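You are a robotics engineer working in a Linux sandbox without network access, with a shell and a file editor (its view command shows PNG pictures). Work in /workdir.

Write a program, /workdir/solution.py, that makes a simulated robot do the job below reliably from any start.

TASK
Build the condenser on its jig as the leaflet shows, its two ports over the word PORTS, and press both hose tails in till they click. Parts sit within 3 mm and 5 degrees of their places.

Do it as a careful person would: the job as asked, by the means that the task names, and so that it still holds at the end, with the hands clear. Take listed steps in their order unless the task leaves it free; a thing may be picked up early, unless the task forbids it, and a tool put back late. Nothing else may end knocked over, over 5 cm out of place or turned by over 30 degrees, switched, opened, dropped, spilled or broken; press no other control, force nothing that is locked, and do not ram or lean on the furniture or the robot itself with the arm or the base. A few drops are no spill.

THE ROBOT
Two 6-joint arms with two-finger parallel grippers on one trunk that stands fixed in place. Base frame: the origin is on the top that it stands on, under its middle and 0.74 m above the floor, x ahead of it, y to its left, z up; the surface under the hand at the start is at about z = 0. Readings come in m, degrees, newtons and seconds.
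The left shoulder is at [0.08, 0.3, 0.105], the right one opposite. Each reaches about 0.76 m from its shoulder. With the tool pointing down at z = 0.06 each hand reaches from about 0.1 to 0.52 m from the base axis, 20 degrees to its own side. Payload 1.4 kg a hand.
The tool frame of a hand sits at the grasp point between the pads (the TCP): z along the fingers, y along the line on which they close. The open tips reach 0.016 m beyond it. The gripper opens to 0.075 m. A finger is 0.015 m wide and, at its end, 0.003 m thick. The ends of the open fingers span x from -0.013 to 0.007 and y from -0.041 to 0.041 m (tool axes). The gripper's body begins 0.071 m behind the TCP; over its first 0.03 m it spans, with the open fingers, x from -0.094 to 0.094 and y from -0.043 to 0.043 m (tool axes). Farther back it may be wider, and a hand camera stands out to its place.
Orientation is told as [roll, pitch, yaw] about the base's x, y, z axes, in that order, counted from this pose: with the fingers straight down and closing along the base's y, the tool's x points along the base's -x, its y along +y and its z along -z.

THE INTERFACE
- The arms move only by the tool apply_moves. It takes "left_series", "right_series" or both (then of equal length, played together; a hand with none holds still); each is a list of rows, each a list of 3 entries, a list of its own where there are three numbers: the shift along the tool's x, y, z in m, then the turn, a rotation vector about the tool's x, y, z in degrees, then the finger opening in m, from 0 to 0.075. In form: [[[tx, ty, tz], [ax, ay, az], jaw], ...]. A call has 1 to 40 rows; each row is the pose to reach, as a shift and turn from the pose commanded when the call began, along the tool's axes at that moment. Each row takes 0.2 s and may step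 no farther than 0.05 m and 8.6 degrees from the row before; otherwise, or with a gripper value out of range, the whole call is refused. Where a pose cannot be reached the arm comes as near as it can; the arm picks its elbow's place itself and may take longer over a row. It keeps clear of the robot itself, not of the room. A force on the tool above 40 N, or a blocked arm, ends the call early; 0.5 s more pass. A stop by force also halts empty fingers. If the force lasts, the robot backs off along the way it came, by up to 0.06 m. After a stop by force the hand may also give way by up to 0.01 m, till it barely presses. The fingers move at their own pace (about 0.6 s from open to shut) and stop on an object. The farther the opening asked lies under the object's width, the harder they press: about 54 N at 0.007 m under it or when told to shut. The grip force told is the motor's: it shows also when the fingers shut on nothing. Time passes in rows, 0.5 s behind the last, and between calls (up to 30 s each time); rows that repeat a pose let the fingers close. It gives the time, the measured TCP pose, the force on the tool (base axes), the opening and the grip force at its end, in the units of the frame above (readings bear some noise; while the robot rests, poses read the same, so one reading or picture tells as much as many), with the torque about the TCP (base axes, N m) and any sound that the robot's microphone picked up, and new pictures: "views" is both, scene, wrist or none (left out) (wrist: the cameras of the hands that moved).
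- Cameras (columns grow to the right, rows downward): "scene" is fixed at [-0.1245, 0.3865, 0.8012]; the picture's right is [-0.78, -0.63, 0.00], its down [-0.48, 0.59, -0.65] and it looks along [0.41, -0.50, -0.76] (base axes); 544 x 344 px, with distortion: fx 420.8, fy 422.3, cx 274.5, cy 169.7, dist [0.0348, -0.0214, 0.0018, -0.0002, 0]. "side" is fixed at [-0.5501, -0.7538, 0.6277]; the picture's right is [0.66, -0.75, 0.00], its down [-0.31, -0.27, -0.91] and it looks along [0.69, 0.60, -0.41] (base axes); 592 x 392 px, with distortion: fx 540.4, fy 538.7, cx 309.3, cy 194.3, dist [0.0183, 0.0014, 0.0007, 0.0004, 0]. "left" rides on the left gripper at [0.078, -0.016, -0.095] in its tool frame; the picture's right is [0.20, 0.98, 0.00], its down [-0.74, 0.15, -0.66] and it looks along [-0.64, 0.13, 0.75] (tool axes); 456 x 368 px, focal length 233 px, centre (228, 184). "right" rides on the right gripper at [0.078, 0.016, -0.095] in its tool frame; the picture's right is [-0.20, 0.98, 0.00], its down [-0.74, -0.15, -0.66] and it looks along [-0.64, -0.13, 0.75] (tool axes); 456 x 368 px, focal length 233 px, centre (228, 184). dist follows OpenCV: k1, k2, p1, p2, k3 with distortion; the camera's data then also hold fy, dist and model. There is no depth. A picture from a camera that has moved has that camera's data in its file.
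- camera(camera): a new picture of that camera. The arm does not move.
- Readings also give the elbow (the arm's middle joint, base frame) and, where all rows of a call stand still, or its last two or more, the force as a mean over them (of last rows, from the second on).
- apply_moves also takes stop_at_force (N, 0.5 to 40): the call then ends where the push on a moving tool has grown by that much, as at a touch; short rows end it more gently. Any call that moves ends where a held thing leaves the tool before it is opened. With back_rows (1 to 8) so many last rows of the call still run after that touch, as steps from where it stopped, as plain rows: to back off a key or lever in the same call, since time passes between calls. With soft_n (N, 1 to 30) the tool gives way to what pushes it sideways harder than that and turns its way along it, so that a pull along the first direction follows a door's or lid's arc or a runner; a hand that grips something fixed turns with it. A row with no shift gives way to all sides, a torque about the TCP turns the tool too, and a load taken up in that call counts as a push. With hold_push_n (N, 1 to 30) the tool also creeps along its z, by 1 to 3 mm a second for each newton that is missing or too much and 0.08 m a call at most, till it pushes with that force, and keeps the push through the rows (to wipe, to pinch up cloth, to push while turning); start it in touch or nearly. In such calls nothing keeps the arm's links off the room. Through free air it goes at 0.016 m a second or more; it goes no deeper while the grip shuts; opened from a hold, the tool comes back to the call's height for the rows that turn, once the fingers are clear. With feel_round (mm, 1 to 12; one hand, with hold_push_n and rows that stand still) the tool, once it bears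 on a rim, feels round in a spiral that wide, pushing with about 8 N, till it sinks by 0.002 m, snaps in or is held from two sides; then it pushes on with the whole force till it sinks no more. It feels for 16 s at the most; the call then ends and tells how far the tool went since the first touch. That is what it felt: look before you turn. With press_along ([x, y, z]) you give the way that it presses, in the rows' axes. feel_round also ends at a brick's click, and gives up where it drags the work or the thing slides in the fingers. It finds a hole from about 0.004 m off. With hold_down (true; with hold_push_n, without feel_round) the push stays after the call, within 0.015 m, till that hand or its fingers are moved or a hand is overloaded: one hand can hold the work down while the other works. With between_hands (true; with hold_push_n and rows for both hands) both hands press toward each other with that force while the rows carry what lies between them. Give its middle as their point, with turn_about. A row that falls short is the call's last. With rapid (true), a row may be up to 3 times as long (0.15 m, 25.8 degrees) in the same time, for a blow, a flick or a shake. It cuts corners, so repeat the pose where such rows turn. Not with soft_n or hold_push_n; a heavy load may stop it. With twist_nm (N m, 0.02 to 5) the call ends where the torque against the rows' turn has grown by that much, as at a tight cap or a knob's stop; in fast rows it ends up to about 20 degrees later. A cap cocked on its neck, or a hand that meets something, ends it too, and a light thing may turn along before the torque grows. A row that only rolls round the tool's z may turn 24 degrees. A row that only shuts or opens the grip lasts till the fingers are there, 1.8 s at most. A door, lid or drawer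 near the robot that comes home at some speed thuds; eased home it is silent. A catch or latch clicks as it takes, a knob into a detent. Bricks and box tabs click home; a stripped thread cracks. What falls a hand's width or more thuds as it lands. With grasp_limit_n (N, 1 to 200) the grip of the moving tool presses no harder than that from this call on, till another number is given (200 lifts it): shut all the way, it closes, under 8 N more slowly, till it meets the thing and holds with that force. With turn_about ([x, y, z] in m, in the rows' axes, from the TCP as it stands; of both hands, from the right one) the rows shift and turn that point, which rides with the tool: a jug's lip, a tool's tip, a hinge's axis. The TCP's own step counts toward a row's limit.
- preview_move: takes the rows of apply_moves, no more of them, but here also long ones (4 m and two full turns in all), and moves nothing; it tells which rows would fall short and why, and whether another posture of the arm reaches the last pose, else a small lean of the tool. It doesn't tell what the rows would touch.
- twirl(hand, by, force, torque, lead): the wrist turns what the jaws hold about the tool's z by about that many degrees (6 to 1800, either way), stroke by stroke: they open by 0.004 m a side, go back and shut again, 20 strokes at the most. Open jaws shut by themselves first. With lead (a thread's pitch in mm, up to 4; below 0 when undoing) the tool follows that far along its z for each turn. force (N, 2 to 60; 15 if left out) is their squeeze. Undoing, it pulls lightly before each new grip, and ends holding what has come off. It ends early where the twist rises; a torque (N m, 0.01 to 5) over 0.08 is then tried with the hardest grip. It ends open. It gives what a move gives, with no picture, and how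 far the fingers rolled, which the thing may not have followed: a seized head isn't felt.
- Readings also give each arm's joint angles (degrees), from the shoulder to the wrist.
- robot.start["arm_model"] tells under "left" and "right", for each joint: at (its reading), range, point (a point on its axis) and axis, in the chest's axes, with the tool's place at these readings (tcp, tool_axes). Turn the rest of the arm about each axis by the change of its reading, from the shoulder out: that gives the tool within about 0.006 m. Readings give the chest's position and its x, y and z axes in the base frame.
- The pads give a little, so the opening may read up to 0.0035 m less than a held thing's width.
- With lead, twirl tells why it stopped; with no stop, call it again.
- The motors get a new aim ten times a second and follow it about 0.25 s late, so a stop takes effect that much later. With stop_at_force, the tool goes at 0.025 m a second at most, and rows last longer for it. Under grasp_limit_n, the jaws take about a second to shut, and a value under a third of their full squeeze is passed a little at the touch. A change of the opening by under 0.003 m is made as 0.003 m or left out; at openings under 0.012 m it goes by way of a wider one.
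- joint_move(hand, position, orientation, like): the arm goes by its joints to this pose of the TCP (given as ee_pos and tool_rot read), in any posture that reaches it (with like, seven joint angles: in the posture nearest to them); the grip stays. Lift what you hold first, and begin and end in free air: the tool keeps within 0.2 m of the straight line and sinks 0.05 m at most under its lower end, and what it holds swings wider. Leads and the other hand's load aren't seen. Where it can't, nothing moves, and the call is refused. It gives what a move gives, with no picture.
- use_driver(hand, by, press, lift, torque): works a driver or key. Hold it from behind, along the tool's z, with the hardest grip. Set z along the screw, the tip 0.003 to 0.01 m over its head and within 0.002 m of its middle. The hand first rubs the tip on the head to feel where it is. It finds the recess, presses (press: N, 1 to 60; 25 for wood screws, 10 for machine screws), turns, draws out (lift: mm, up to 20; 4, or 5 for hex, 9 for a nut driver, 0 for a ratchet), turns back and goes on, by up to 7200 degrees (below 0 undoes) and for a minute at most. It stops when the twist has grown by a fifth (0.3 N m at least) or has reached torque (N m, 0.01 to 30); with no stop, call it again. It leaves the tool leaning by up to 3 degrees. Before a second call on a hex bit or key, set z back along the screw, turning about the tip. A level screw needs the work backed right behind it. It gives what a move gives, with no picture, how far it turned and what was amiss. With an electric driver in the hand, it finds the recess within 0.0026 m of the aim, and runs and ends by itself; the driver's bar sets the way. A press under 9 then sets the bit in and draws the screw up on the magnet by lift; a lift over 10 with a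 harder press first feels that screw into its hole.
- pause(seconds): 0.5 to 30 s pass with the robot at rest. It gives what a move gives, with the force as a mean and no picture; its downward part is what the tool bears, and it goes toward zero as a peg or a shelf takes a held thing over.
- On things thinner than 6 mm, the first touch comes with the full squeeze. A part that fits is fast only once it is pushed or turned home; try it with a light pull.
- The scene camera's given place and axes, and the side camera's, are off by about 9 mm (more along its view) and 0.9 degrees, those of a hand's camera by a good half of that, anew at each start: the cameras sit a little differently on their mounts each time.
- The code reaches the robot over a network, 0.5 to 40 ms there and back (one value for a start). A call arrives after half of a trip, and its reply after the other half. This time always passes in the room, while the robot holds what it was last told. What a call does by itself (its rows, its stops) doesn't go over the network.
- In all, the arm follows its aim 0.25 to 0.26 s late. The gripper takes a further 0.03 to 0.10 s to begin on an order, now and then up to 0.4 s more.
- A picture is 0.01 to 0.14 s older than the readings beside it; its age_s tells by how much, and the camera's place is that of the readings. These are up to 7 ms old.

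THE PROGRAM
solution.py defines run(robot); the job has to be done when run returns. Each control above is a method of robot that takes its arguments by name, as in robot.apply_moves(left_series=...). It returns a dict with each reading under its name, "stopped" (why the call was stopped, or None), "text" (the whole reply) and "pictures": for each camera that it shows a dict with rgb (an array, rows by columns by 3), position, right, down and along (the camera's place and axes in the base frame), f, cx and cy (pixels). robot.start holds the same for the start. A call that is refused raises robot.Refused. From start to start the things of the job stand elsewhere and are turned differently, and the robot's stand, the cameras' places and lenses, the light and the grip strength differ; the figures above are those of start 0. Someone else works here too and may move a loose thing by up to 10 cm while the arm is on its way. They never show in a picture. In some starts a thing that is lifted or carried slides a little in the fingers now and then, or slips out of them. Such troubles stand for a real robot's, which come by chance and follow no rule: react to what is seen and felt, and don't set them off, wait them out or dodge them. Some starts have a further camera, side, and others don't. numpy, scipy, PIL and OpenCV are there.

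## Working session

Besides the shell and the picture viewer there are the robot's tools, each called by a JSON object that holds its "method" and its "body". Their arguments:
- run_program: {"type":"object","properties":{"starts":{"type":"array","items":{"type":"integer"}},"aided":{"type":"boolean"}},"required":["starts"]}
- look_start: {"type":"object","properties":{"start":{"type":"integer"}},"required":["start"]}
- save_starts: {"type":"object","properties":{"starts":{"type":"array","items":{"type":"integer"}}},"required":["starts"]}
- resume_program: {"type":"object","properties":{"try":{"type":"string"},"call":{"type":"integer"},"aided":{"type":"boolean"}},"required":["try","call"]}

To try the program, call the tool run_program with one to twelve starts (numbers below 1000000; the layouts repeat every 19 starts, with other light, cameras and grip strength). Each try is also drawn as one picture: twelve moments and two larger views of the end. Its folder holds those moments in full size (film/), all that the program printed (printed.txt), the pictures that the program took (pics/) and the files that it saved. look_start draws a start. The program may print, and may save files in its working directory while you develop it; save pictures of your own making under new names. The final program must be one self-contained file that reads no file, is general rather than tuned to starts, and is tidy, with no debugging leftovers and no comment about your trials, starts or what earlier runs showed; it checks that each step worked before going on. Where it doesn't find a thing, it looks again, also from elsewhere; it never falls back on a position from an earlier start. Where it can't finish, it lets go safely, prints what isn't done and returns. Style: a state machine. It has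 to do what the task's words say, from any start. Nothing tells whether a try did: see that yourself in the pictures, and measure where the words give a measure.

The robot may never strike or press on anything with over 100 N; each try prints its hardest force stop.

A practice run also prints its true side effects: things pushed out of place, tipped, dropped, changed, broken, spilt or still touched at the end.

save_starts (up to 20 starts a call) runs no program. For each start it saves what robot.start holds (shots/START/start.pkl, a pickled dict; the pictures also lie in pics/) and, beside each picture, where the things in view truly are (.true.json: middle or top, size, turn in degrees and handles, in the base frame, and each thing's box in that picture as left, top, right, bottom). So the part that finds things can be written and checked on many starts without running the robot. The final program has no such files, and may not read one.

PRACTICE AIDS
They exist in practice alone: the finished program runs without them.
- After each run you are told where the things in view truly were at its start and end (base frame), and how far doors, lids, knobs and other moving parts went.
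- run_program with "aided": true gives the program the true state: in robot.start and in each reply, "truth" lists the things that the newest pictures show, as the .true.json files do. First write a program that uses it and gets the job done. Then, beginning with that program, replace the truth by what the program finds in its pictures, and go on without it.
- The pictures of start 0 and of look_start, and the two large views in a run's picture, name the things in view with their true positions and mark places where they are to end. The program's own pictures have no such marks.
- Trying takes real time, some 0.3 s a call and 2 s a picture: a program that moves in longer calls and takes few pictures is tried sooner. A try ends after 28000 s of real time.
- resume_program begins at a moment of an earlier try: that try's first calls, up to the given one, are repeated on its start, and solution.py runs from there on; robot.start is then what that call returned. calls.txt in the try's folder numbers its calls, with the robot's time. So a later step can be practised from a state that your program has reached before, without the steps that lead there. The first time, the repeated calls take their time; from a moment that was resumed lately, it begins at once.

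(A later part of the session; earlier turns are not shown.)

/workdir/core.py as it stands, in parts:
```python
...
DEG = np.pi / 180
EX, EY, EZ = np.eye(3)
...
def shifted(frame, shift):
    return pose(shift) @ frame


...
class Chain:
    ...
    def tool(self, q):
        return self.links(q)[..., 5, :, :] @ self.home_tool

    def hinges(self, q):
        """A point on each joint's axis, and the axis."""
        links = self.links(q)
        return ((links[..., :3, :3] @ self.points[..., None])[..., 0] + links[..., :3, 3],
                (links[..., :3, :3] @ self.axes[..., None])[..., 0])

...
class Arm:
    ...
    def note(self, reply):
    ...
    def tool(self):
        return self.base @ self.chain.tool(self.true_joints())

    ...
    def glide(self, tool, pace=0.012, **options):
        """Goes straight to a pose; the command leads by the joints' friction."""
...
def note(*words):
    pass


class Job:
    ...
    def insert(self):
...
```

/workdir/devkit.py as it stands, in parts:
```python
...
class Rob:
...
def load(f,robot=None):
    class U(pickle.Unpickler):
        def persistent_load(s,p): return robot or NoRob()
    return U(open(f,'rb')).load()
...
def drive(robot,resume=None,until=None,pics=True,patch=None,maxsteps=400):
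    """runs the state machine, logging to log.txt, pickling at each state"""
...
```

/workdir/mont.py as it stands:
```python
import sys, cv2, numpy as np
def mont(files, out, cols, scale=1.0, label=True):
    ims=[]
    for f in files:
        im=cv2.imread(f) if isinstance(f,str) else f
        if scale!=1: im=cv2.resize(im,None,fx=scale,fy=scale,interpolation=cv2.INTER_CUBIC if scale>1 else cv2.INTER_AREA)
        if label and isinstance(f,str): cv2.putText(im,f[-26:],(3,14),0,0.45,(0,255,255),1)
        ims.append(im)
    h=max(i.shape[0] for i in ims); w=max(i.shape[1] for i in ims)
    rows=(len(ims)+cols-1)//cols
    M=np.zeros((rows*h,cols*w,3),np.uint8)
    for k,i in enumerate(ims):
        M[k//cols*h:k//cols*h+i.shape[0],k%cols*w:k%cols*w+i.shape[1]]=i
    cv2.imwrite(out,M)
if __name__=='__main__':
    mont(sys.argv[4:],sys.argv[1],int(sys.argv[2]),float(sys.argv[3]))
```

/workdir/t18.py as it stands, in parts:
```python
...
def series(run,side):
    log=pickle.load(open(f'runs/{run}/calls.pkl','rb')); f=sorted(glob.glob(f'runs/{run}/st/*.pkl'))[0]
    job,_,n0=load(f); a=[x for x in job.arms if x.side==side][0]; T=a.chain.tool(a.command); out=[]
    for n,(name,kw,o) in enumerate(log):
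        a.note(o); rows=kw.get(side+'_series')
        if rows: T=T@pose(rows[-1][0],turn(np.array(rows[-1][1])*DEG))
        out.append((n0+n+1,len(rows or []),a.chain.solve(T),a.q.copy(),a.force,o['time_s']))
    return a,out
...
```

```bash
cd /workdir; cat src/p6*.py src/p7*.py src/p8*.py
```

```text
# --------------------------------------------------------- fitting outlines

def sampled(image, pixels):
    return cv2.remap(image, pixels.astype(np.float32), None, cv2.INTER_LINEAR, borderMode=cv2.BORDER_REPLICATE)


def visible_outline(view, body, scene):
    """Points of a body's outline that a view can show, their pixels and normals,
    and on which side of each the colour should be warmer."""
    eye = view.eye[:3, 3]
    points, tangents = body.outline(eye, 2.5 * np.linalg.norm(body.place - eye) / view.focal)
    pixels, depth = view.project(points)
    along = view.project(points + 0.1 * MM * tangents)[0] - pixels
    keep = view.within(pixels, depth, 3) & (np.linalg.norm(along, axis=1) > 0.03 * MM * view.focal / np.abs(depth))
    points, pixels, normals = points[keep], pixels[keep], unit(along[keep]) @ [[0, 1], [-1, 0]]
    if len(points) == 0:
        return points, pixels, normals, np.zeros(0)
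    rays = view.rays(pixels + np.array([0, -1.5, 1.5])[:, None, None] * normals).reshape(-1, 3)
    others = [other for other in scene if other is not body]
    hits = np.array([thing.hit(eye, rays) for thing in [body] + others] + [view.robot_hit(rays)])
    hits = hits.reshape(len(hits), 3, -1)
    distance = np.linalg.norm(points - eye, axis=1)
    keep = (hits[0, 0] > distance - 1.2 * MM) & (hits[1:, 0].min(0) > distance - 0.5 * MM)
    keep &= hits[1:, 1:].min((0, 1)) > np.minimum(hits[0, 1:].min(0), distance) - 4 * MM
    keep &= points[:, 2] > -1 * MM
    warm = np.array([thing.kind in COLOURED for thing in [body] + others] + [False])
    warm = (warm[hits.argmin(0)] & np.isfinite(hits.min(0))).astype(float)
    return points[keep], pixels[keep], normals[keep], (warm[2] - warm[1])[keep]


def edges_near(view, pixels, normals, warmer, reach):
    """The clearest edges along each normal: how far off (pixels), and how clear (0 to 1)."""
    steps = np.arange(-reach - 1, reach + 1.1, 0.5)
    slopes = sampled(view.slopes, pixels[:, None] + steps[:, None] * normals[:, None])
    across = slopes[..., :2] * normals[:, None, :1] + slopes[..., 2:] * normals[:, None, 1:]
    power = np.sum(across ** 2, -1)
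    size = np.sqrt(power)
    clear = power / (power + 0.035 ** 2) * (power / (np.sum(slopes ** 2, -1) + 1e-9)) ** 2
    agrees = np.clip(0.55 + across[..., 1] * warmer[:, None] / 0.08, 0.25, 1)
    clear *= np.where(warmer[:, None] != 0, agrees, 0.7)
    before, here, after = size[:, :-2], size[:, 1:-1], size[:, 2:]
    clear = clear[:, 1:-1] * ((here >= before) & (here > after))
    offsets = steps[1:-1] + 0.25 * np.clip((after - before) / np.maximum(2 * here - before - after, 1e-9), -1, 1)
    best = np.argsort(-clear, axis=1)[:, :5]
    return np.take_along_axis(offsets, best, 1), np.take_along_axis(clear, best, 1)


class Fit:
    """Moves loose bodies, and the views of a rig a little, till the outlines lie on edges.

    loose maps bodies to their freedom; marks are bodies that are known and steady
    the views; scene is all that may hide something; a body in riders moves with
    the hand of the view that it maps to."""

    def __init__(self, rig, loose, marks=(), scene=(), riders=None):
        self.rig, self.views, self.loose, self.riders = rig, rig.views, loose, riders or {}
        self.bodies = list(loose) + list(marks)
        self.scene = self.bodies + [body for body in scene if body not in self.bodies]
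        self.first = 6 * len(loose)      # of the rig's unknowns
        self.moved = np.zeros(self.first + rig.twists().shape[2])

    def sight(self, reach):
        """Finds the edges near all outlines, and how each unknown moves the outlines."""
        found, cameras = [], self.rig.twists()
        for v, view in enumerate(self.views):
            for b, body in enumerate(self.bodies):
                points, pixels, normals, warmer = visible_outline(view, body, self.scene)
                if len(points) < 4:
                    continue
                sight = points - view.eye[:3, 3]
                depth = sight @ view.eye[:3, 2]
                slant = np.sum(normals * (pixels - view.centre), 1) / view.focal
                push = np.c_[normals, -slant] @ view.eye[:3, :3].T * (view.focal / depth)[:, None]
                by_twist = np.c_[push, np.cross(points - body.place, push)]
                twists = np.zeros((6, len(self.moved)))
                twists[:, self.first:] -= about(cameras[v], body.place - view.eye[:3, 3])
                if body in self.loose:
                    twists[:, 6 * b:6 * b + 6] = self.loose[body]
                if body in self.riders:
                    rider = self.riders[body]
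                    twists[:, self.first:] += about(cameras[self.views.index(rider)], body.place - rider.eye[:3, 3])
                found.append((by_twist @ twists, *edges_near(view, pixels, normals, warmer, reach),
                              np.tile([b, v], (len(points), 1))))
        found.append((np.zeros((0, len(self.moved))), np.zeros((0, 5)), np.zeros((0, 5)), np.zeros((0, 2), int)))
        self.slope, self.offsets, self.clear, self.source = map(np.concatenate, zip(*found))
        self.step = np.zeros(len(self.moved))

    def likeness(self, shifts, blur):
        misses = self.offsets - shifts[..., None]
        return misses, self.clear * np.exp(-0.5 * (misses / blur) ** 2)

    def search(self, unknowns, reach, blur=1.2):
        """Tries many values of some unknowns and keeps the best."""
        rows = np.flatnonzero(np.abs(self.slope[:, unknowns]).max(1, initial=0) > 0.2)
        rows = rows[::len(rows) // 500 + 1]
        if len(rows) == 0:
            return
        grid = np.arange(-reach - 2, reach + 2.1, 0.5)
        table = (self.clear[rows, None] * np.exp(-0.5 * ((self.offsets[rows, None] - grid[:, None]) / blur) ** 2)).max(2)
        table[:, [0, -1]] = 0
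        chance = np.random.default_rng(0)
        best = self.step[None, unknowns]
        base = self.slope[rows] @ self.step - self.slope[rows][:, unknowns] @ best[0]
        for spread in (1.2, 0.4, 0.2, 0.1):
            tries = np.r_[best, best[chance.integers(len(best), size=1200)]
                          + spread * chance.normal(size=(1200, best.shape[1]))]
            index = np.clip((base + tries @ self.slope[rows][:, unknowns].T - grid[0]) * 2 + 0.5, 0, len(grid) - 1)
            score = table[np.arange(len(rows)), index.astype(int)].sum(1)
            score -= 0.004 * len(rows) * np.sum((self.moved[unknowns] + tries) ** 2, 1)
            best = tries[np.argsort(-score)[:20]]
        self.step[unknowns] = best[0]

    def refine(self, blurs):
        for blur in blurs:
            misses, like = self.likeness(self.slope @ self.step, blur)
            share = like / (like.sum(1, keepdims=True) + 0.15)
            weight = 0.3 / max(blur, 0.5) ** 2
            stiffness = weight * (self.slope.T * share.sum(1)) @ self.slope + np.eye(len(self.step))
            self.step += np.linalg.solve(stiffness, weight * (share * misses).sum(1) @ self.slope - self.moved - self.step)
        self.doubt = np.linalg.inv(stiffness)
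        self.hits = self.likeness(self.slope @ self.step, 0.7)[1].max(1)
        for (body, twists), step in zip(self.loose.items(), self.step.reshape(-1, 6)):
            body.frame = nudged(body.frame, twists @ step)
        grips = {body: inverse(view.tool) @ body.frame for body, view in self.riders.items()}
        self.rig.move(self.step[self.first:])
        for body, grip in grips.items():
            body.frame = self.riders[body].tool @ grip
        self.moved += self.step

    def run(self, reach=10):
        self.sight(reach)
        for b in range(len(self.loose)):
            self.search(np.arange(6 * b, 6 * b + 6), reach)
        self.refine([1.5, 1.2, 1, 1, 0.8, 0.8])
        self.sight(3)
        self.refine([1, 0.8, 0.7, 0.6, 0.5, 0.5, 0.5])
        return self

    def support(self, body, view=None):
        """The share of a body's outline that lies on edges, and the number of its points."""
        rows = self.source[:, 0] == self.bodies.index(body)
        if view is not None:
            rows &= self.source[:, 1] == self.views.index(view)
        return self.hits[rows].sum() / max(rows.sum(), 1), rows.sum()


# ---------------------------------------------------------- finding things

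CELL = 4 * MM
LEVELS = mm(9, 24, 44, 60, 90, 120)


class Map:
    """How warm the views agree that the room over the table is, and how bright the table."""

    def __init__(self, views):
        self.xs, self.ys = np.arange(-0.04, 0.72, CELL), np.arange(-0.64, 0.56, CELL)
        self.warm = []
        for level in LEVELS:
            points = np.dstack(np.meshgrid(self.xs, self.ys, level, indexing="ij"))
            colours, shown = [], []
            for view in views:
                pixels, depth = view.project(points)
                colours.append(sampled(view.colours, pixels))
                shown.append(view.within(pixels, depth) & (sampled(view.hidden, pixels) == 0))
            colours, shown = np.array(colours), np.array(shown)
            warm = np.clip((colours[..., 1] - 0.03) / 0.07, 0, 1)
            self.warm.append(((warm * shown).sum(0) / (shown.sum(0) + 0.3)) ** 2)
            if level == LEVELS[0]:
                self.light = [(np.clip(colours[..., 0], -0.4, 0.6) * shown).sum(0) / (shown.sum(0) + 0.3)]

    def peaks(self, layers, stencil, size, yaws):
        """Frames where a stencil (+1, 0 or -1 for points in its frame) matches, best first."""
        span = np.arange(-round(size / CELL), round(size / CELL) + 1) * CELL
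        points = np.stack(np.meshgrid(span, span, LEVELS[:len(layers)], indexing="ij"), -1)
        scores = []
        for yaw in yaws:
            signs = stencil(carry(spin(-yaw), points))
            weights = (signs > 0) / np.sum(signs > 0) - (signs < 0) / np.sum(signs < 0)
            scores.append(sum(cv2.filter2D(layer, -1, weights[..., k]) for k, layer in enumerate(layers)))
        best, yaw = np.max(scores, axis=0), np.argmax(scores, axis=0)
        cells = np.argwhere((best == ndimage.maximum_filter(best, 7)) & (best > 0.15))
        return [(best[i, j], pose((self.xs[i], self.ys[j], 0)) @ spin(yaws[yaw[i, j]]))
                for i, j in sorted(cells, key=lambda cell: -best[tuple(cell)])]

    def guesses(self, kind, rest=np.eye(4)):
        """Likely places of a kind of thing that rests in a certain way."""
        body = part(kind, rest)
        size = np.linalg.norm(body.skin()[:, :2], axis=1).max() + 20 * MM

        def solid(points):
            gap = body.gap(points)
            return (gap < -1 * MM) * 1.0 - ((gap > 6 * MM) & (gap < 20 * MM))

        def label(points):
            gap = Body("label", [LABEL]).gap(points * (1, 1, 0) + 10 * MM * EZ)
            return (gap < 0) * 1.0 - ((gap > 3 * MM) & (np.abs(points[..., :2]).max(-1) < 0.06))

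        def foot(points):
            gap = body.gap(points)
            return ((gap < -2 * MM) * 1.0 - ((gap > 4 * MM) & (gap < 20 * MM))) * (points[..., 0] < -0.07)

        if kind == "jig":
            return self.peaks(self.light, label, size, np.arange(0, 360, 10) * DEG)
        if kind == "leaflet":
            return self.peaks(self.light, foot, size, np.arange(-30, 31, 3) * DEG)
        round_ = kind in ("tube", "collar", "cone") and abs(rest[2, 2]) > 0.9
        return self.peaks(self.warm, solid, size, np.arange(0, 1 if round_ else 360, 10) * DEG)



def overlap(a, b):
    def within(body, other):
        centres = carry(body.frame, np.array([solid.ball[0] for solid in body.solids]))
        return other.gap(np.r_[body.skin(), centres]).min() < -4 * MM
    return within(a, b) or within(b, a)


def pinpoint(body, views, scene):
    """Slides a body about till it fits the views; tells how well it does."""
    size = ball_round(body.skin())[1]
    shift = max(6 * MM, size / 20)
    for _ in range(1 + (size > 0.2) * 2):
        fit = Fit(Steady(views), {body: freedom([shift, shift, 2 * MM], [0, 0, min(8 * DEG, 0.01 / size)])},
                  scene=scene).run(12)
    share, count = fit.support(body)
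    return share * count / (count + 30)


def find(kind, count, chart, views, scene):
    """Up to so many things of a kind that stand clear of the scene, the surest first."""
    found = []
    for rest in RESTS.get(kind, [np.eye(4)]):
        guesses = [(score, frame) for score, frame in chart.guesses(kind, rest)
                   if not any(overlap(part(kind, frame @ rest), other) for other in scene)]
        for score, frame in guesses[:count + 2]:
            if score > 0.5 * guesses[min(count, len(guesses)) - 1][0]:
                ways = [part(kind, frame @ spin(angle * DEG) @ rest) for angle in TURNS.get(kind, [0])]
                found += [(pinpoint(body, views, scene), body) for body in ways]
    things = []
    for support, body in sorted(found, key=lambda entry: -entry[0]):
        if support > SURE.get(kind, 0.25) and not any(overlap(body, other) for other in things):
            things.append(body)
    return things[:count]


RESTS = {"tail": [LYING]}
TURNS = {"collar": [0, 30, 60], "tail": [0, 180]}
SURE = {"cone": 0.33, "leaflet": 0.2}


# -------------------------------------------------------- grasps and seats

AZIMUTHS = np.arange(0, 360, 10) * DEG
# Steps of azimuth after which a part looks the same.
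PERIODS = {"tube": 1, "collar": 9, "jacket": 36, "cone": 1, "tail": 1}
BACK = mm(0, 25, 50)      # how far the hand stands back on its way to or from a grasp
LIFT = mm(20, 45)
HOVER = 15 * MM           # over a seat's first gate
RELEASE = 10 * MM         # how much wider than a part the fingers open in its seat


class Grasp:
    """The tool's poses round a part's axis, in the part's frame, and the part's width there."""

    def __init__(self, width, height, lean, depth=0.0, cost=0.0):
        self.width, self.cost = width * MM, cost
        self.opening = min(self.width + 24 * MM, OPEN)
        self.tools = pose(height * MM * EZ) @ spin(AZIMUTHS) @ lean @ pose(-depth * MM * EZ)


def leaning(width, height, tilt, depth=0.0, cost=0.0):
    grasp = Grasp(width, height, pointing(0, tilt * DEG), depth, cost)
    grasp.name = height, tilt
    return grasp


def tail_depth(tilt):
    """Keeps the fingertips 6.5 mm past the axis, and so just off the table."""
    return 16 - (6.5 - 4.5 * abs(np.cos(tilt * DEG))) / abs(np.sin(tilt * DEG))


GRASPS = {
    "tube": [leaning(16, 110, tilt, cost=abs(abs(tilt) - 25) / 20) for tilt in (15, 25, 35, 45, 55, -25, -45)],
    "collar": [leaning(58, height, tilt, cost=abs(tilt + 32) / 40)
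               for height, tilt in ((23, -38), (22, -33), (20, -26), (20, 0), (20, 20), (20, 35))],
    "jacket": [leaning(54, height, tilt, cost=abs(tilt - 40) / 30 + (height - 80) / 50)
               for height in (80, 94) for tilt in (20, 30, 40, 50, 60)],
    "cone": [leaning(24, 64, tilt, cost=abs(abs(tilt) - 30) / 30) for tilt in (10, 20, 30, 40, 50, -30, -45)],
    "tail": [leaning(width, height, tilt, tail_depth(tilt)) for width, height in ((22, 7), (12, 25))
             for tilt in (-48, -55, -65, -78, -90, -105, -120, 55, 65, 78, 90, 105)],
}


class Seat:
    """Where a part belongs.  It comes in along its own -z and is lined up at the height
    of each gate; where the hand has no room, it is let go from one of the falls."""

    def __init__(self, name, kind, frame, gates, falls=(0,)):
        self.name, self.kind, self.frame = name, kind, frame
        self.gates, self.falls = mm(*gates), mm(*falls)
        self.body = None      # the part, once it is in

    def above(self, heights):
        return self.frame @ pose(np.multiply.outer(heights, EZ))

    def height(self, frame):
        return (frame[:3, 3] - self.frame[:3, 3]) @ self.frame[:3, 2]

    def nearest(self, frame, height):
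        """The pose at a height over the seat that is turned most like a frame."""
        local = self.frame[:3, :3].T @ frame[:3, :3]
        angle = np.arctan2(local[1, 0] - local[0, 1], local[0, 0] + local[1, 1])
        period = PERIODS[self.kind]
        return self.above(height) @ spin(angle - (period > 1) * wrap(angle, period * AZIMUTHS[1]))


def seats_on(jig):
    """The leaflet's steps, in their order."""
    def at(x, y, z):
        return jig.frame @ pose((x, y, z * MM))

    jacket = at(0, 0, 27)
    return ([Seat("a tube", "tube", at(x, y, 20), [63], range(0, 31, 6)) for x, y in PINS]
            + [Seat("the lower collar", "collar", at(0, 0, 10), [134, 119], range(0, 31, 6)),
               Seat("the jacket", "jacket", jacket, [117, 17])]
            + [Seat(f"the {name} hose tail", "tail", jacket @ port @ pose(47 * MM * EZ), [14.5])
               for name, port in zip(("lower", "upper"), PORTS)]
            + [Seat("the upper collar", "collar", at(0, 0, 119), [24, 17]),
               Seat("the cone", "cone", at(0, 0, 136), [17])])


def strain(room, arm, tools, opening, ignore=()):
    """How tight each row of poses is for an arm, in reach and in room; infinite where it won't do."""
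    q = arm.solve(tools)
    slack = arm.chain.slack(q).min(1)
    able = slack > 2 * DEG
    cost = np.full(len(tools), np.inf)
    if able.any():
        found = room.clearances(arm, q[able].reshape(-1, 6), opening, ignore=ignore)
        found = found.reshape(able.sum(), tools.shape[1], -1).min(1)
        tight = np.exp((3 * MM - np.maximum(found, 0)) / (4 * MM)).sum(1) + np.exp((4 - slack[able] / DEG) / 4)
        cost[able] = np.where(found.min(1) > 2 * MM, tight, np.inf)
    return cost


def backed(tools, distances=BACK):
    return tools[..., None, :, :] @ pose(np.multiply.outer(-distances, EZ))


def lifted(tools):
    return pose(np.outer(LIFT, EZ)) @ tools[:, None]


def taking(room, arm, body, grasp):
    """The cost of taking a body with a grasp, from each azimuth."""
    tools = body.frame @ grasp.tools
    cost = np.full(len(tools), np.inf)
    able = carry(tools, arm.shape(grasp.opening)[1])[..., 2].min(1) > 2 * MM
    if able.any():
        cost[able] = strain(room, arm, backed(tools[able]), grasp.opening)
        able = np.isfinite(cost)
    if able.any():
        cost[able] += 0.3 * strain(room, arm, tools[able, None], grasp.width + 8 * MM)
        cost[able] += 0.3 * strain(room, arm, lifted(tools[able]), grasp.width, [body])
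    return cost


def placing(room, arm, seat, tools, width, ignore):
    """The cost of seating a part that is held in these ways, and from what height it is let go."""
    heights = np.linspace(seat.falls[-1], seat.gates[0] + HOVER, 5)
    way_in = strain(room, arm, seat.above(heights) @ tools[:, None], width, ignore)
    costs = np.full((len(seat.falls), len(tools)), np.inf)
    able = np.isfinite(way_in)
    for k, fall in reversed(list(enumerate(seat.falls))):
        if able.any():
            way_out = backed(seat.above(fall) @ tools[able])
            costs[k, able] = strain(room, arm, way_out, width + RELEASE, ignore) + fall / (15 * MM)
            able = np.isfinite(costs[k])
    return 0.5 * way_in + costs.min(0), seat.falls[costs.argmin(0)]


class Way:
    """An arm and a grasp that bring a body into a seat."""

    def __init__(self, cost, arm, body, grasp, tool, seat):
        self.cost, self.arm, self.body, self.grasp, self.tool, self.seat = cost, arm, body, grasp, tool, seat


def ways(room, bodies, seat):
    """The ways to bring one of these bodies into a seat, the easiest first."""
    found, period = [], PERIODS[seat.kind]
    for arm, grasp in itertools.product(room.arms, GRASPS[seat.kind]):
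        takes = [taking(room, arm, body, grasp) for body in bodies]
        if np.isfinite(takes).any():
            places = placing(room, arm, seat, grasp.tools, grasp.width, bodies)[0]
            for body, take in zip(bodies, takes):
                costs = grasp.cost + take + np.resize(places.reshape(-1, period).min(0), len(take))
                found.append(Way(costs.min(), arm, body, grasp, grasp.tools[costs.argmin()], seat))
    return sorted((way for way in found if way.cost < np.inf), key=lambda way: way.cost)


def lookouts(room, arm, points, mate, blockers, liking):
    """Joint angles from which an arm's camera sees some points well, the best first.

    The other arm will stand at the q's in mate; liking rates the lines of sight."""
    middle = points.mean(0)
    q, eyes = vantages(arm, middle, (0.15, 0.2, 0.26, 0.33))
    sight = middle - eyes[:, :3, 3]
    local = carry(inverse(eyes), points)
    x, y = np.moveaxis(local[..., :2] / local[..., 2:], -1, 0)
    framed = (np.abs(x) < 0.9) & (np.abs(y) < 0.72) & (y < 1.6 * np.abs(x) - 0.2)
    cost = (np.linalg.norm(sight, axis=1) / 0.15 - liking(unit(sight)) + 3 * (1 - framed.mean(1))
            + np.maximum(q[:, 2] - 135 * DEG, 0) * 3 + 0.5 * travel(q, arm.q))
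    found = []
    for batch in np.array_split(np.argsort(cost), len(cost) // 60 + 1):
        if len(batch) == 0 or found and cost[batch[0]] > min(found)[0]:
            break
        for k in batch[room.clearances(arm, q[batch], 0.0, mate=mate).min(1) > MARGIN]:
            rays = points - eyes[k, :3, 3]
            reach = np.min([body.hit(eyes[k, :3, 3], unit(rays)) for body in blockers], axis=0)
            found.append((cost[k] + 4 * np.mean(reach < np.linalg.norm(rays, axis=1) - 2 * MM), k))
    return [q[k] for _, k in sorted(found)]
```

```bash
cd /workdir; cat src/p9*.py; cat devkit.py; cat solution.py
```

```text
# ----------------------------------------------------------------- the job

PARK = np.array([0, -3, 83, 70, 90, 0]) * DEG
# Postures in which a hand stays over all that may stand on the table, and sees it from all sides.
SURVEY = np.array([
    [46, 28, 47, 73, 76, -57], [23, 14, 88, 82, 134, -103], [39, -3, 112, 14, 84, -97],
    [-7, -50, 128, 60, 67, -95], [-30, -30, 115, 81, 84, -104], [-40, -13, 102, 83, 71, -85],
    [-33, -14, 110, 82, 114, -85], [-18, 17, 63, 81, 78, -73], [49, -47, 116, 75, 79, 3],
    [30, -15, 127, 10, 136, 102], [97, -47, 118, 80, 108, 105], [29, 31, 44, 82, 45, 111]]) * DEG
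# Where the leaflet may stand, till it is found.
FAR_SIDE = Body("far side", [Block([(x, y, z) for x, z in ((0.42, 0), (0.5, 0.28), (0.8, 0.28), (0.8, 0))
                                    for y in (-0.5, 0.3)])])
KIT = {"leaflet": 1, "board": 1, "jacket": 1, "cone": 1, "collar": 2, "tail": 2, "jig": 1}


def note(*words):
    pass


class Job:
    """The state machine.  Each state is a method that returns the next one."""

    def __init__(self, robot):
        self.arms = [Arm(robot, side) for side in ("right", "left")]
        self.arms[0].other, self.arms[1].other = self.arms[1], self.arms[0]
        self.room = Room(self.arms)
        self.jig, self.seats, self.way = None, [], None

    # What is known.

    @property
    def seated(self):
        return [seat.body for seat in self.seats if seat.body]

    def loose(self, kind):
        return [thing for thing in self.room.things if thing.kind == kind and thing not in self.seated]

    def park(self, arm):
        if travel(arm.q, PARK) > 0.02:
            self.room.go(arm, PARK)

    # States.

    def wake(self):
        for arm in self.arms:
            arm.sweep(arm.q - 12 * DEG * np.eye(6)[1])
            arm.jaw = 0.0
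            arm.sweep(PARK)
        return self.survey

    def survey(self):
        room, views = self.room, []
        room.things, room.cruise = [FAR_SIDE], 0.16
        for arm in self.arms:
            for q in SURVEY:
                room.go(arm, q)
                views.append(arm.look())
            self.park(arm)
        self.views = views
        return self.study

    def study(self):
        room, views = self.room, self.views
        calibration = Calibration(self.arms, views)
        calibration.adjust()
        chart, things = Map(views), []
        for kind, count in KIT.items():
            found = find(kind, count, chart, views, room.pole + room.feet + things)
            if len(found) < count:
                raise Trouble(f"a {kind} is not found")
            things += found
        for thing in things:
            thing.frame[2, 3] = RESTS.get(thing.kind, [np.eye(4)])[0][2, 3]
        board, self.jig = (next(thing for thing in things if thing.kind == kind) for kind in ("board", "jig"))
        things += [part("tube", board.frame @ pose((x, 0, 16 * MM))) for x in PEGS]
        for reach in (8, 4):
            fit = Fit(calibration, {thing: freedom([2 * MM, 2 * MM, 0], [0, 0, 2 * DEG])
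                                    for thing in things if thing.kind != "leaflet"}, scene=things)
            fit.sight(reach)
            fit.refine([4, 3, 2, 2, 1.5, 1, 1, 1, 0.7, 0.7, 0.5, 0.5][-reach - 4:])
        pinpoint(things[0], views, things)
        note("found", [(thing.kind, round(fit.support(thing)[0], 2)) for thing in things[1:]])
        room.things, room.cruise = things + [part("peg", board.frame @ pose((x, 0, 16 * MM))) for x in PEGS], CRUISE
        self.seats, self.views = seats_on(self.jig), None
        return self.choose

    def choose(self):
        seat = next((seat for seat in self.seats if not seat.body), None)
        if seat is None:
            return self.finish
        found = ways(self.room, self.loose(seat.kind), seat)
        if not found:
            raise Trouble(f"no way to bring {seat.name} in")
        self.way = found[0]
        note(seat.name, self.way.arm.side, self.way.grasp.name, round(self.way.cost, 1))
        return self.reach

    def reach(self):
        way = self.way
        arm, body = way.arm, way.body
        self.park(arm.other)
        arm.jaw = way.grasp.opening
        self.room.go(arm, arm.solve(backed(body.frame @ way.tool)[-1]))
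        for shift, reach in ((4 * MM, 16), (1.5 * MM, 8)):
            before = body.frame
            fit = Fit(Steady([arm.look()]), {body: freedom([shift, shift, 1 * MM], [0.3 * DEG, 0.3 * DEG, shift / 0.06])},
                      scene=self.room.things).run(reach)
            note("  seen", np.round(fit.support(body), 2), offset(body.frame, before) / np.repeat([MM, DEG], 3))
            if fit.support(body)[0] < 0.2:
                raise Trouble(f"the {body.kind} is not where it was")
            tool = body.frame @ way.tool
            if reach == 16:
                arm.glide(backed(tool, mm(40))[0])
                arm.glide(backed(tool, mm(3))[0], 0.008)
            arm.settle(tool, 1 * MM)
        return self.take

    def take(self):
        way = self.way
        arm, body = way.arm, way.body
        arm.grip(0)
        note("  width", arm.width)
        if abs(arm.width - way.grasp.width + 1.5 * MM) > 4 * MM:
            raise Trouble(f"the {body.kind} is not in the fingers")
        arm.load = body.at(inverse(way.tool))
        self.room.things.remove(body)
        arm.glide(shifted(arm.tool, LIFT[-1] * EZ), 0.008)
        return self.bring

    def bring(self):
        way = self.way
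        arm, seat = way.arm, way.seat
        self.measure([arm.look()], [], 3 * MM, 4 * DEG)
        tools = spin(AZIMUTHS[::PERIODS[seat.kind]]) @ inverse(arm.load.frame)
        costs, falls = placing(self.room, arm, seat, tools, way.grasp.width, [])
        if costs.min() == np.inf:
            raise Trouble(f"{seat.name} cannot be brought in as it is held")
        tool, way.fall = tools[costs.argmin()], falls[costs.argmin()]
        note("  place", round(costs.min(), 1), "fall", way.fall)
        self.room.go(arm, arm.solve(seat.above(seat.gates[0] + HOVER) @ tool))
        self.watch(tool)
        return self.insert

    def watch(self, tool):
        """Brings the other hand's camera to where it sees across the working one's line of sight."""
        arm, seat = self.way.arm, self.way.seat
        heights = np.array([seat.gates[0], seat.gates[-1], self.way.fall])
        tools = seat.above(heights) @ tool
        axis, skin = seat.frame[:3, 2], part(seat.kind).skin()
        mouth = skin[skin[:, 2] < skin[:, 2].min() + 25 * MM][::5]
        points = carry(seat.above(heights), mouth).reshape(-1, 3)
        own = unit(np.cross(axis, carry(tools[1], arm.mount[:3, 3]) - points.mean(0)))
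        hand = Body("hand", arm.shape(arm.width)[0], tools[1])
        blockers = [hand] + [thing for thing in self.room.things if thing not in self.seated and thing is not self.jig]
        mate = arm.solve(np.r_[tools, backed(tools[-1])[-1:], [arm.tool]])
        arm.other.jaw = 0.0
        for q in lookouts(self.room, arm.other, points, mate, blockers, lambda sight: 2.5 * np.abs(sight @ own))[:4]:
            try:
                return self.room.go(arm.other, q)
            except Trouble as trouble:
                note("  ", trouble)
        raise Trouble("the seat cannot be watched")

    def measure(self, views, marks, shift, tilt):
        """Fits the held part in the views, the holding hand's first; returns it as it stands."""
        arm = self.way.arm
        held = arm.load.at(views[0].tool @ arm.load.frame)
        tool = views[0].tool[:3, :3]
        if marks:
            for view in views:
                steady = Fit(Strays([view], 1.5), {}, marks, self.room.things + [held])
                steady.sight(8)
                steady.search(np.arange(6), 8)
                steady.refine([1.5, 1, 0.8])
            held.frame = views[0].tool @ arm.load.frame
        fit = Fit(Strays(views), {held: freedom([shift, 0.7 * MM, shift], [tilt / 4, tilt, tilt / 4], tool)},
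                  marks, self.room.things, {held: views[0]})
        lever = views[0].tool[:3, 3] - held.place
        fit.loose[held] = about(fit.loose[held], -lever)
        fit.run(14)
        before, arm.load = arm.load, held.at(inverse(views[0].tool) @ held.frame)
        note("  held", [np.round(fit.support(held, view), 2) for view in views],
             [np.round(fit.support(body)[0], 2) for body in marks],
             offset(arm.load.frame, before.frame) / np.repeat([MM, DEG], 3))
        return held

    def line_up(self, height):
        """Corrects the held part's pose at a gate till both cameras see it over its seat."""
        arm, seat = self.way.arm, self.way.seat
        for _ in range(6):
            held = self.measure([arm.look(), arm.other.look()], [self.jig] + self.seated, 1.5 * MM, 2 * DEG)
            goal = seat.nearest(held.frame, height)
            miss = offset(inverse(seat.frame) @ held.frame, inverse(seat.frame) @ goal)
            note("  miss", miss / np.repeat([MM, DEG], 3))
            self.way.correction = held.frame @ inverse(arm.tool @ arm.load.frame)
            if np.linalg.norm(miss[:2]) < 0.6 * MM and abs(miss[2]) < 1.5 * MM and np.linalg.norm(miss[3:]) < 1 * DEG:
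                break
            arm.settle(self.tool_at(height), 0.4 * MM)

    def tool_at(self, height):
        """The tool's pose that has the held part at a height over its seat."""
        way = self.way
        held = way.correction @ way.arm.tool @ way.arm.load.frame
        return inverse(way.correction) @ way.seat.nearest(held, height) @ inverse(way.arm.load.frame)

    def height(self):
        way = self.way
        return way.seat.height(way.correction @ way.arm.tool @ way.arm.load.frame)

    def insert(self):
        way = self.way
        arm, seat = way.arm, way.seat
        way.correction = np.eye(4)
        self.line_up(seat.gates[0] + 0.6 * HOVER)
        for gate in seat.gates:
            arm.glide(self.tool_at(gate), 0.005)
            arm.settle(self.tool_at(gate), 0.4 * MM)
            self.line_up(gate)
        for height in (max(seat.gates[-1] - 15 * MM, way.fall), way.fall):
            arm.glide(self.tool_at(height), 0.004)
            note("  down", height, round(self.height(), 4), arm.force, offset(arm.tool, self.tool_at(height)) / np.repeat([MM, DEG], 3))
            if self.height() > height + 4 * MM:
                raise Trouble(f"{seat.name} does not go in")
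        return self.release

    def release(self):
        way = self.way
        arm, seat = way.arm, way.seat
        body = way.body
        body.frame = seat.nearest(arm.tool @ arm.load.frame, 0.0)
        arm.grip(way.grasp.width + RELEASE)
        arm.load = None
        self.room.things.append(body)
        arm.glide(backed(arm.tool)[-1], 0.008)
        return self.verify

    def verify(self):
        way = self.way
        arm, seat, body = way.arm, way.seat, way.body
        home = body.frame
        fit = Fit(Strays([arm.look(), arm.other.look()], 1.5), {body: freedom(2 * MM, 1 * DEG)},
                  [self.jig] + self.seated, self.room.things).run(12)
        note("  seated", np.round(fit.support(body), 2), offset(body.frame, home) / np.repeat([MM, DEG], 3))
        body.frame, seat.body = home, body
        return self.choose

    def finish(self):
        for arm in self.arms:
            self.park(arm)


def run(robot):
    job = Job(robot)
    state = job.wake
    while state:
        state = state()
"""dev only: pickling of job state, drawing"""
import sys,pickle,time,types,io
sys.path.insert(0,'/workdir')
from core import *
import core
np.set_printoptions(precision=2,suppress=True,linewidth=200)
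class Rob:
    def __init__(s,robot): s._r=robot; s.start=robot.start; s.Refused=robot.Refused; s.n=0; s.log=[]
    def __getattr__(s,name):
        f=getattr(s._r,name)
        def call(**kw):
            o=f(**kw); s.n+=1
            s.log.append((name,kw,{k:v for k,v in o.items() if k!='pictures'})); return o
        return call
class _P(pickle.Pickler):
    def persistent_id(s,o): return 'robot' if isinstance(o,Rob) or type(o).__name__=='NoRob' else None
class NoRob: pass
def save(obj,f):
    with open(f,'wb') as h: _P(h).dump(obj)
def load(f,robot=None):
    class U(pickle.Unpickler):
        def persistent_load(s,p): return robot or NoRob()
    return U(open(f,'rb')).load()
def _vstate(s): return {k:v for k,v in s.__dict__.items() if k not in ('hidden','colours','warmth','slopes','maps','features')}
core.View.__getstate__=_vstate
def _astate(s): return {**s.__dict__,'shapes':{},'reply':{k:v for k,v in s.reply.items() if k!='pictures'}}
core.Arm.__getstate__=_astate
import json,glob
def truth_things(st):
    th={}
    for f in glob.glob(f'/workdir/shots/{st%19}/pics/*.true.json'):
        for t in json.load(open(f))['things']: th[(t['name'],tuple(t['centre']))]=t
    return list(th.values())
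def truth_bodies(st):
    out=[]
    for t in truth_things(st):
        c=np.array(t['centre']); y=t['yaw']*DEG; n=t['name']; f=pose([c[0],c[1],0])@spin(y)
        if n=='vapour tube': out.append(part('tube',shifted(f,0.016*EZ)))
        if n=='drilled collar': out.append(part('collar',f))
        if n=='copper cone': out.append(part('cone',f))
        if n=='peg board': out.append(part('board',f))
        if n=='leaflet': out.append(part('leaflet',f@spin(90*DEG)))
        if n=='water jacket': out.append(part('jacket',f@spin(-90*DEG)@pose([-0.01,0,0])))
        if n=='brass hose tail': out.append(part('tail',f@LYING))
    return out
def draw(v,bodies,scale=3,box=None):
    im=cv2.resize(v.rgb[...,::-1],None,fx=scale,fy=scale,interpolation=cv2.INTER_CUBIC)
    for b in bodies:
        e=carry(inverse(b.frame),v.eye[:3,3])
        L=[l for s in b.solids for l in s.outline(e,1.5*MM)]
        if not L: continue
        P=carry(b.frame,np.concatenate([l[0] for l in L])); d=P-v.eye[:3,3]; r=np.linalg.norm(d,axis=1)
        px,z=v.project(P[b.hit(v.eye[:3,3],d/r[:,None])>r-0.0015])
        for p in px[z>0.02]: cv2.circle(im,tuple(((p+0.5)*scale-0.5).round().astype(int)),1 if scale>2 else 0,(0,255,0),-1)
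    return im
def crop(v,b,bodies,size=400,pad=1.15):
    c,r=ball_round(b.skin()); px,z=v.project(c); h=max(int(r/z*v.focal*pad),8); s=size/(2*h)
    M=np.array([[s,0,size/2-s*px[0]],[0,s,size/2-s*px[1]]])
    im=cv2.warpAffine(v.rgb[...,::-1],M,(size,size),flags=cv2.INTER_CUBIC)
    for b in bodies:
        e=carry(inverse(b.frame),v.eye[:3,3])
        L=[l for so in b.solids for l in so.outline(e,1.5*MM)]
        P=carry(b.frame,np.concatenate([l[0] for l in L])); d=P-v.eye[:3,3]; r=np.linalg.norm(d,axis=1)
        p,z=v.project(P[b.hit(v.eye[:3,3],d/r[:,None])>r-0.0015])
        for u in (p@M[:,:2].T+M[:,2])[z>0.02].round().astype(int):
            if 0<=u[0]<size and 0<=u[1]<size: im[u[1],u[0]]=(0,255,0)
    return im
import os,traceback
from mont import mont
def fmt(w):
    if isinstance(w,np.ndarray): return '['+' '.join(fmt(x) for x in w)+']'
    if isinstance(w,(list,tuple)): return '('+' '.join(fmt(x) for x in w)+')'
    if isinstance(w,(float,np.floating)): return ('%.4f'%w if 0<abs(w)<0.005 and False else '%.2f'%w).rstrip('0').rstrip('.') if abs(w)>=0.005 else '0'
    return str(w)
def drive(robot,resume=None,until=None,pics=True,patch=None,maxsteps=400):
    """runs the state machine, logging to log.txt, pickling at each state"""
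    robot=Rob(robot); log=open('log.txt','w',buffering=1); os.makedirs('st',exist_ok=True); os.makedirs('fit',exist_ok=True)
    core.note=lambda *w: print(*[fmt(x) for x in w],file=log)
    orun=core.Fit.run; cnt=[0]
    def frun(s,*a,**k):
        r=orun(s,*a,**k)
        if pics and len(s.views)<=3:
            cnt[0]+=1; cv2.imwrite('fit/%04d_%03d.jpg'%(robot.n,cnt[0]),np.hstack([draw(v,s.bodies,2) for v in s.views]),[1,90])
        return r
    core.Fit.run=frun
    odrive=core.Arm.drive
    def adrive(s,*a,**k):
        r=odrive(s,*a,**k)
        if not r: core.note('!! drive',robot.n,s.reply['stopped'],s.reply['text'][:250].replace('\n',' '))
        return r
    core.Arm.drive=adrive
    if resume:
        job,name,n=load('/workdir/runs/'+resume,robot); robot.n=n
        for a in job.arms: a.note(robot.start)
        state=getattr(job,name)
    else: job=Job(robot); state=job.wake
    if patch: state=patch(job) or state
    t=time.time()
    for _ in range(maxsteps):
        if not state or (until and until(job,state.__name__)): break
        core.note('>',state.__name__,robot.n,int(time.time()-t))
        save((job,state.__name__,robot.n),'st/%04d_%s.pkl'%(robot.n,state.__name__))
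        try: state=job.step(state) if hasattr(job,'step') else state()
        except Exception: core.note(traceback.format_exc()[-900:]); break
    if state: save((job,state.__name__,robot.n),'st/%04d_end.pkl'%robot.n)
    pickle.dump(robot.log,open('calls.pkl','wb'))
    print('calls',robot.n,'seated',len(job.seated),'wall',int(time.time()-t))
    return job,robot
import os; os.environ['OMP_NUM_THREADS']=os.environ['OPENBLAS_NUM_THREADS']='1'
import sys; sys.path.insert(0,'/workdir')
from devkit import *
def run(robot):
    robot=Rob(robot); job,_,_=load('/workdir/runs/011_start0/st/0087_insert.pkl',robot)
    for a in job.arms: a.note(robot.start)
    a=job.way.arm; T=shifted(a.tool,0.025*EZ); a.glide(T); rng=np.random.default_rng(0)
    B=np.array([0.45,0.9,0.9,0.8,0.5,0.5])*DEG; out={}
    V=[(2,0,0,1),(10,1.5,0.3,1),(10,2.5,0.8,1),(20,2.5,0.5,1),(20,4,0.8,1),(20,1.6,0.4,2),(38,1.5,0.3,2),(38,3,0.5,1)]
    for v in V:
        n,a0,a1,per=v; E=[]; P=[]
        for k in range(12):
            goal=a.solve(nudged(T,rng.normal(size=6)*np.repeat([1.5*MM,0.4*DEG],3)))
            s=(-1.0)**(np.arange(n)//per+k)*np.linspace(a0,a1,n)
            a.drive(np.r_[goal+s[:,None]*B*[1,1,-1,1,1,1],[goal]]); E.append(a.q-goal)
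            P.append(carry(a.chain.tool(a.q),0.03*EZ)-carry(a.chain.tool(goal),0.03*EZ))
        E=np.degrees(E); P=np.array(P)*1000; alt=(-1.0)**np.arange(12)
        print(v,'mean',fmt(E.mean(0)),'std',fmt(E.std(0)),'alt',fmt(alt@E/12),'mm',fmt(P.std(0)))
```

```bash
cd /workdir; cat t18.py; ls runs runs/011_start0 runs/012_start0; python3 -c "
import pickle
L=pickle.load(open('runs/011_start0/calls.pkl','rb'))
print(len(L)); print(L[100][2]['text']); print(L[100][2].keys())"
```

```text
from devkit import *
def series(run,side):
    log=pickle.load(open(f'runs/{run}/calls.pkl','rb')); f=sorted(glob.glob(f'runs/{run}/st/*.pkl'))[0]
    job,_,n0=load(f); a=[x for x in job.arms if x.side==side][0]; T=a.chain.tool(a.command); out=[]
    for n,(name,kw,o) in enumerate(log):
        a.note(o); rows=kw.get(side+'_series')
        if rows: T=T@pose(rows[-1][0],turn(np.array(rows[-1][1])*DEG))
        out.append((n0+n+1,len(rows or []),a.chain.solve(T),a.q.copy(),a.force,o['time_s']))
    return a,out
if __name__=='__main__':
    a,S=series(sys.argv[1],sys.argv[2]); p=None
    for n,r,c,q,f,t in S:
        if int(sys.argv[3])<=n<=int(sys.argv[4]) and r: print(n,r,'dc',fmt(np.degrees(c-p[0])).ljust(42),'dq',fmt(np.degrees(q-p[1])).ljust(42),'lead',fmt(np.degrees(c-q)))
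        p=c,q
runs:
002_start1
003_start0
004_start0
005_start1
006_start1
007_start0
007_start12
007_start15
007_start3
008_start0
009_start0
009_start1
009_start2
009_start3
009_start4
009_start5
009_start6
009_start7
009_start8
009_start9
010_start10
010_start11
010_start12
010_start13
010_start14
010_start15
010_start16
010_start17
010_start18
011_start0
011_start17
012_start0

runs/011_start0:
calls.pkl
calls.txt
film
film.png
fit
log.txt
pics
printed.txt
solution.py
st

runs/012_start0:
calls.txt
film
film.png
printed.txt
solution.py
140
time_s: 225.5
left_ee_pos: [0.2381, -0.0426, 0.1851]
left_tool_rot: [1.4, -23.5, -58.6]
left_force: [0.2, 0.5, -1.9]
left_wrist_torque: [0.0, 0.04, -0.02]
left_grip_width: 0.015
left_finger_force: 53.6
left_joint angles: [63.5, 14.7, 0.0, 74.7, 67.3, 93.3, 4.5]
left_elbow: [0.099, 0.2221, 0.3601]
right_ee_pos: [0.1042, -0.1266, 0.1508]
right_tool_rot: [-12.9, -54.6, 48.8]
right_force: [0.2, -0.3, 0.2]
right_wrist_torque: [-0.01, 0.02, 0.02]
right_grip_width: 0.0
right_finger_force: 41.7
right_joint angles: [114.7, -36.2, 0.0, 132.1, 72.1, 144.8, 66.3]
right_elbow: [0.1171, -0.4238, 0.318]
left joints allow a turn about the tool's z of: [120.0, -110.0]
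chest position: [-0.0001, 0.0001, 0.1049]
chest axes: [[1.0, 0.0, 0.0], [0.0, 1.0, 0.0], [0.0, 0.0, 1.0]]
dict_keys(['stopped', 'text', 'time_s', 'left_ee_pos', 'left_tool_rot', 'left_force', 'left_wrist_torque', 'left_grip_width', 'left_finger_force', 'left_joint angles', 'left_elbow', 'right_ee_pos', 'right_tool_rot', 'right_force', 'right_wrist_torque', 'right_grip_width', 'right_finger_force', 'right_joint angles', 'right_elbow', "left joints allow a turn about the tool's z of", 'chest position', 'chest axes'])
```

```bash
cd /workdir; cat > t19.py <<'E'
from t18 import *
def torques(a,o):
    q=a.q; P,A=a.chain.hinges(q); t=a.chain.tool(q)[:3,3]
    J=np.c_[np.cross(A,t-P),A]
    return J@np.r_[o[a.side+'_force'],o[a.side+'_wrist_torque']]
if __name__=='__main__':
  for run in ('011_start0','011_start17'):
    for side in ('left','right'):
        a,S=series(run,side); log=pickle.load(open(f'runs/{run}/calls.pkl','rb'))
        X=[];Y=[]
        for (n,r,c,q,f,t),(_,kw,o) in zip(S,log):
            a.note(o); X.append(np.degrees(c-q)); Y.append(torques(a,o))
        X=np.array(X);Y=np.array(Y)
        print(run,side,len(X))
        for j in range(6):
            k=np.polyfit(X[:,j],Y[:,j],1); print('  j',j,'lead mean %.2f std %.2f'%(X[:,j].mean(),X[:,j].std()),'tau std %.3f'%Y[:,j].std(),'slope %.3f'%k[0],'res %.3f'%(Y[:,j]-np.polyval(k,X[:,j])).std())
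E
python3 t19.py
```

```text
011_start0 left 140
  j 0 lead mean 0.15 std 0.23 tau std 0.192 slope -0.084 res 0.191
  j 1 lead mean -0.21 std 0.48 tau std 0.273 slope 0.125 res 0.266
  j 2 lead mean 0.21 std 0.49 tau std 0.360 slope -0.523 res 0.250
  j 3 lead mean -0.38 std 0.34 tau std 0.244 slope 0.270 res 0.225
  j 4 lead mean 0.20 std 0.27 tau std 0.095 slope -0.009 res 0.095
  j 5 lead mean 0.09 std 0.32 tau std 0.038 slope -0.053 res 0.034
011_start0 right 140
  j 0 lead mean 0.19 std 0.26 tau std 0.163 slope -0.103 res 0.160
  j 1 lead mean -0.05 std 0.26 tau std 0.142 slope 0.104 res 0.139
  j 2 lead mean -0.04 std 0.33 tau std 0.213 slope -0.222 res 0.200
  j 3 lead mean 0.22 std 0.57 tau std 0.156 slope 0.073 res 0.150
  j 4 lead mean 0.33 std 0.28 tau std 0.099 slope 0.010 res 0.099
  j 5 lead mean 0.16 std 0.34 tau std 0.039 slope -0.021 res 0.038
011_start17 left 344
  j 0 lead mean -0.06 std 0.17 tau std 0.239 slope -0.311 res 0.233
  j 1 lead mean 0.06 std 0.64 tau std 0.305 slope -0.101 res 0.299
  j 2 lead mean -0.02 std 0.53 tau std 0.339 slope -0.424 res 0.255
  j 3 lead mean -0.21 std 0.40 tau std 0.218 slope 0.161 res 0.209
  j 4 lead mean -0.30 std 0.48 tau std 0.097 slope -0.010 res 0.096
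  j 5 lead mean -0.09 std 0.32 tau std 0.041 slope -0.037 res 0.040
011_start17 right 344
  j 0 lead mean 0.00 std 0.20 tau std 0.189 slope -0.164 res 0.186
  j 1 lead mean 0.02 std 0.47 tau std 0.208 slope 0.061 res 0.206
  j 2 lead mean -0.21 std 0.47 tau std 0.325 slope -0.471 res 0.236
  j 3 lead mean -0.13 std 0.31 tau std 0.197 slope 0.152 res 0.191
  j 4 lead mean 0.10 std 0.39 tau std 0.094 slope -0.000 res 0.094
  j 5 lead mean 0.01 std 0.29 tau std 0.034 slope -0.031 res 0.032
```

```bash
cd /workdir; cat > solution.py <<'E'
import os; os.environ['OMP_NUM_THREADS']=os.environ['OPENBLAS_NUM_THREADS']='1'
import sys; sys.path.insert(0,'/workdir')
from devkit import *
def run(robot):
    robot=Rob(robot); job,_,_=load('/workdir/runs/011_start0/st/0087_insert.pkl',robot)
    for a in job.arms: a.note(robot.start)
    a=job.way.arm; T=shifted(a.tool,0.035*EZ); a.glide(T); rng=np.random.default_rng(0)
    B=np.array([0.45,0.9,0.9,0.8,0.5,0.5])*DEG; out=[]
    base=a.command.copy()
    for k in range(260):
        width=1 if k<130 else 2
        A=B*rng.uniform(0.8,3.0 if width==1 else 2.2,6)*np.where(rng.random(6)<0.5+0.4*np.clip((base-a.q)/(0.5*DEG),-1,1),1,-1)
        q0=a.q.copy(); a.drive([base+A]*width+[base])
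        out.append((width,A,base-q0,a.q-q0))
    pickle.dump(out,open('pulse.pkl','wb'))
E
```

```text
(no output)
```

{"method": "resume_program", "body": {"try": "011_start0", "call": 87}}

```text
start 0: the program crashed; ended at 212 s after 0 calls; force stops 0; side effects: condenser tube3 is still touched; picture: runs/013_start0/film.png
truly, at the start (base frame, m): vapour tube middle [0.326, 0.166, 0.076], turned -77.0 degrees; vapour tube middle [0.337, 0.119, 0.076], turned -77.0 degrees; vapour tube middle [0.348, 0.072, 0.076], turned -77.0 degrees; vapour tube middle [0.359, 0.026, 0.076], turned -77.0 degrees; drilled collar middle [0.373, -0.068, 0.016], turned 119.0 degrees; drilled collar middle [0.098, 0.101, 0.016], turned -172.0 degrees; water jacket middle [0.286, -0.241, 0.053], turned -86.0 degrees; copper cone middle [0.106, -0.096, 0.033], turned 105.0 degrees; brass hose tail middle [0.154, -0.169, 0.01], turned 27.0 degrees; brass hose tail middle [0.165, -0.301, 0.01], turned -33.0 degrees; peg board middle [0.342, 0.096, 0.021], turned -77.0 degrees; leaflet middle [0.551, -0.027, 0.133], turned -90.0 degrees
truly, at the end (base frame, m): vapour tube middle [0.325, 0.166, 0.076], turned -77.0 degrees; vapour tube middle [0.337, 0.119, 0.076], turned -77.0 degrees; vapour tube middle [0.348, 0.072, 0.076], turned -77.0 degrees; vapour tube middle [0.226, -0.055, 0.162], turned -80.0 degrees; drilled collar middle [0.373, -0.068, 0.016], turned 119.0 degrees; drilled collar middle [0.098, 0.101, 0.016], turned -172.0 degrees; water jacket middle [0.286, -0.241, 0.053], turned -86.0 degrees; copper cone middle [0.106, -0.096, 0.033], turned 105.0 degrees; brass hose tail middle [0.154, -0.169, 0.01], turned 27.0 degrees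; brass hose tail middle [0.165, -0.301, 0.01], turned -33.0 degrees; peg board middle [0.342, 0.096, 0.021], turned -77.0 degrees; leaflet middle [0.551, -0.027, 0.133], turned -90.0 degrees
Traceback (most recent call last):
  File "solution.py", line 7, in run
    a=job.way.arm; T=shifted(a.tool,0.035*EZ); a.glide(T); rng=np.random.default_rng(0)
                                               ~~~~~~~^^^
  File "/workdir/core.py", line 558, in glide
    way = self.line(tool, pace)
  File "/workdir/core.py", line 553, in line
    raise Trouble(f"the {self.side} arm cannot reach")
core.Trouble: the left arm cannot reach
```

```bash
cd /workdir; sed -i 's/0.035\*EZ/0.012*EZ/' solution.py
```

```text
(no output)
```

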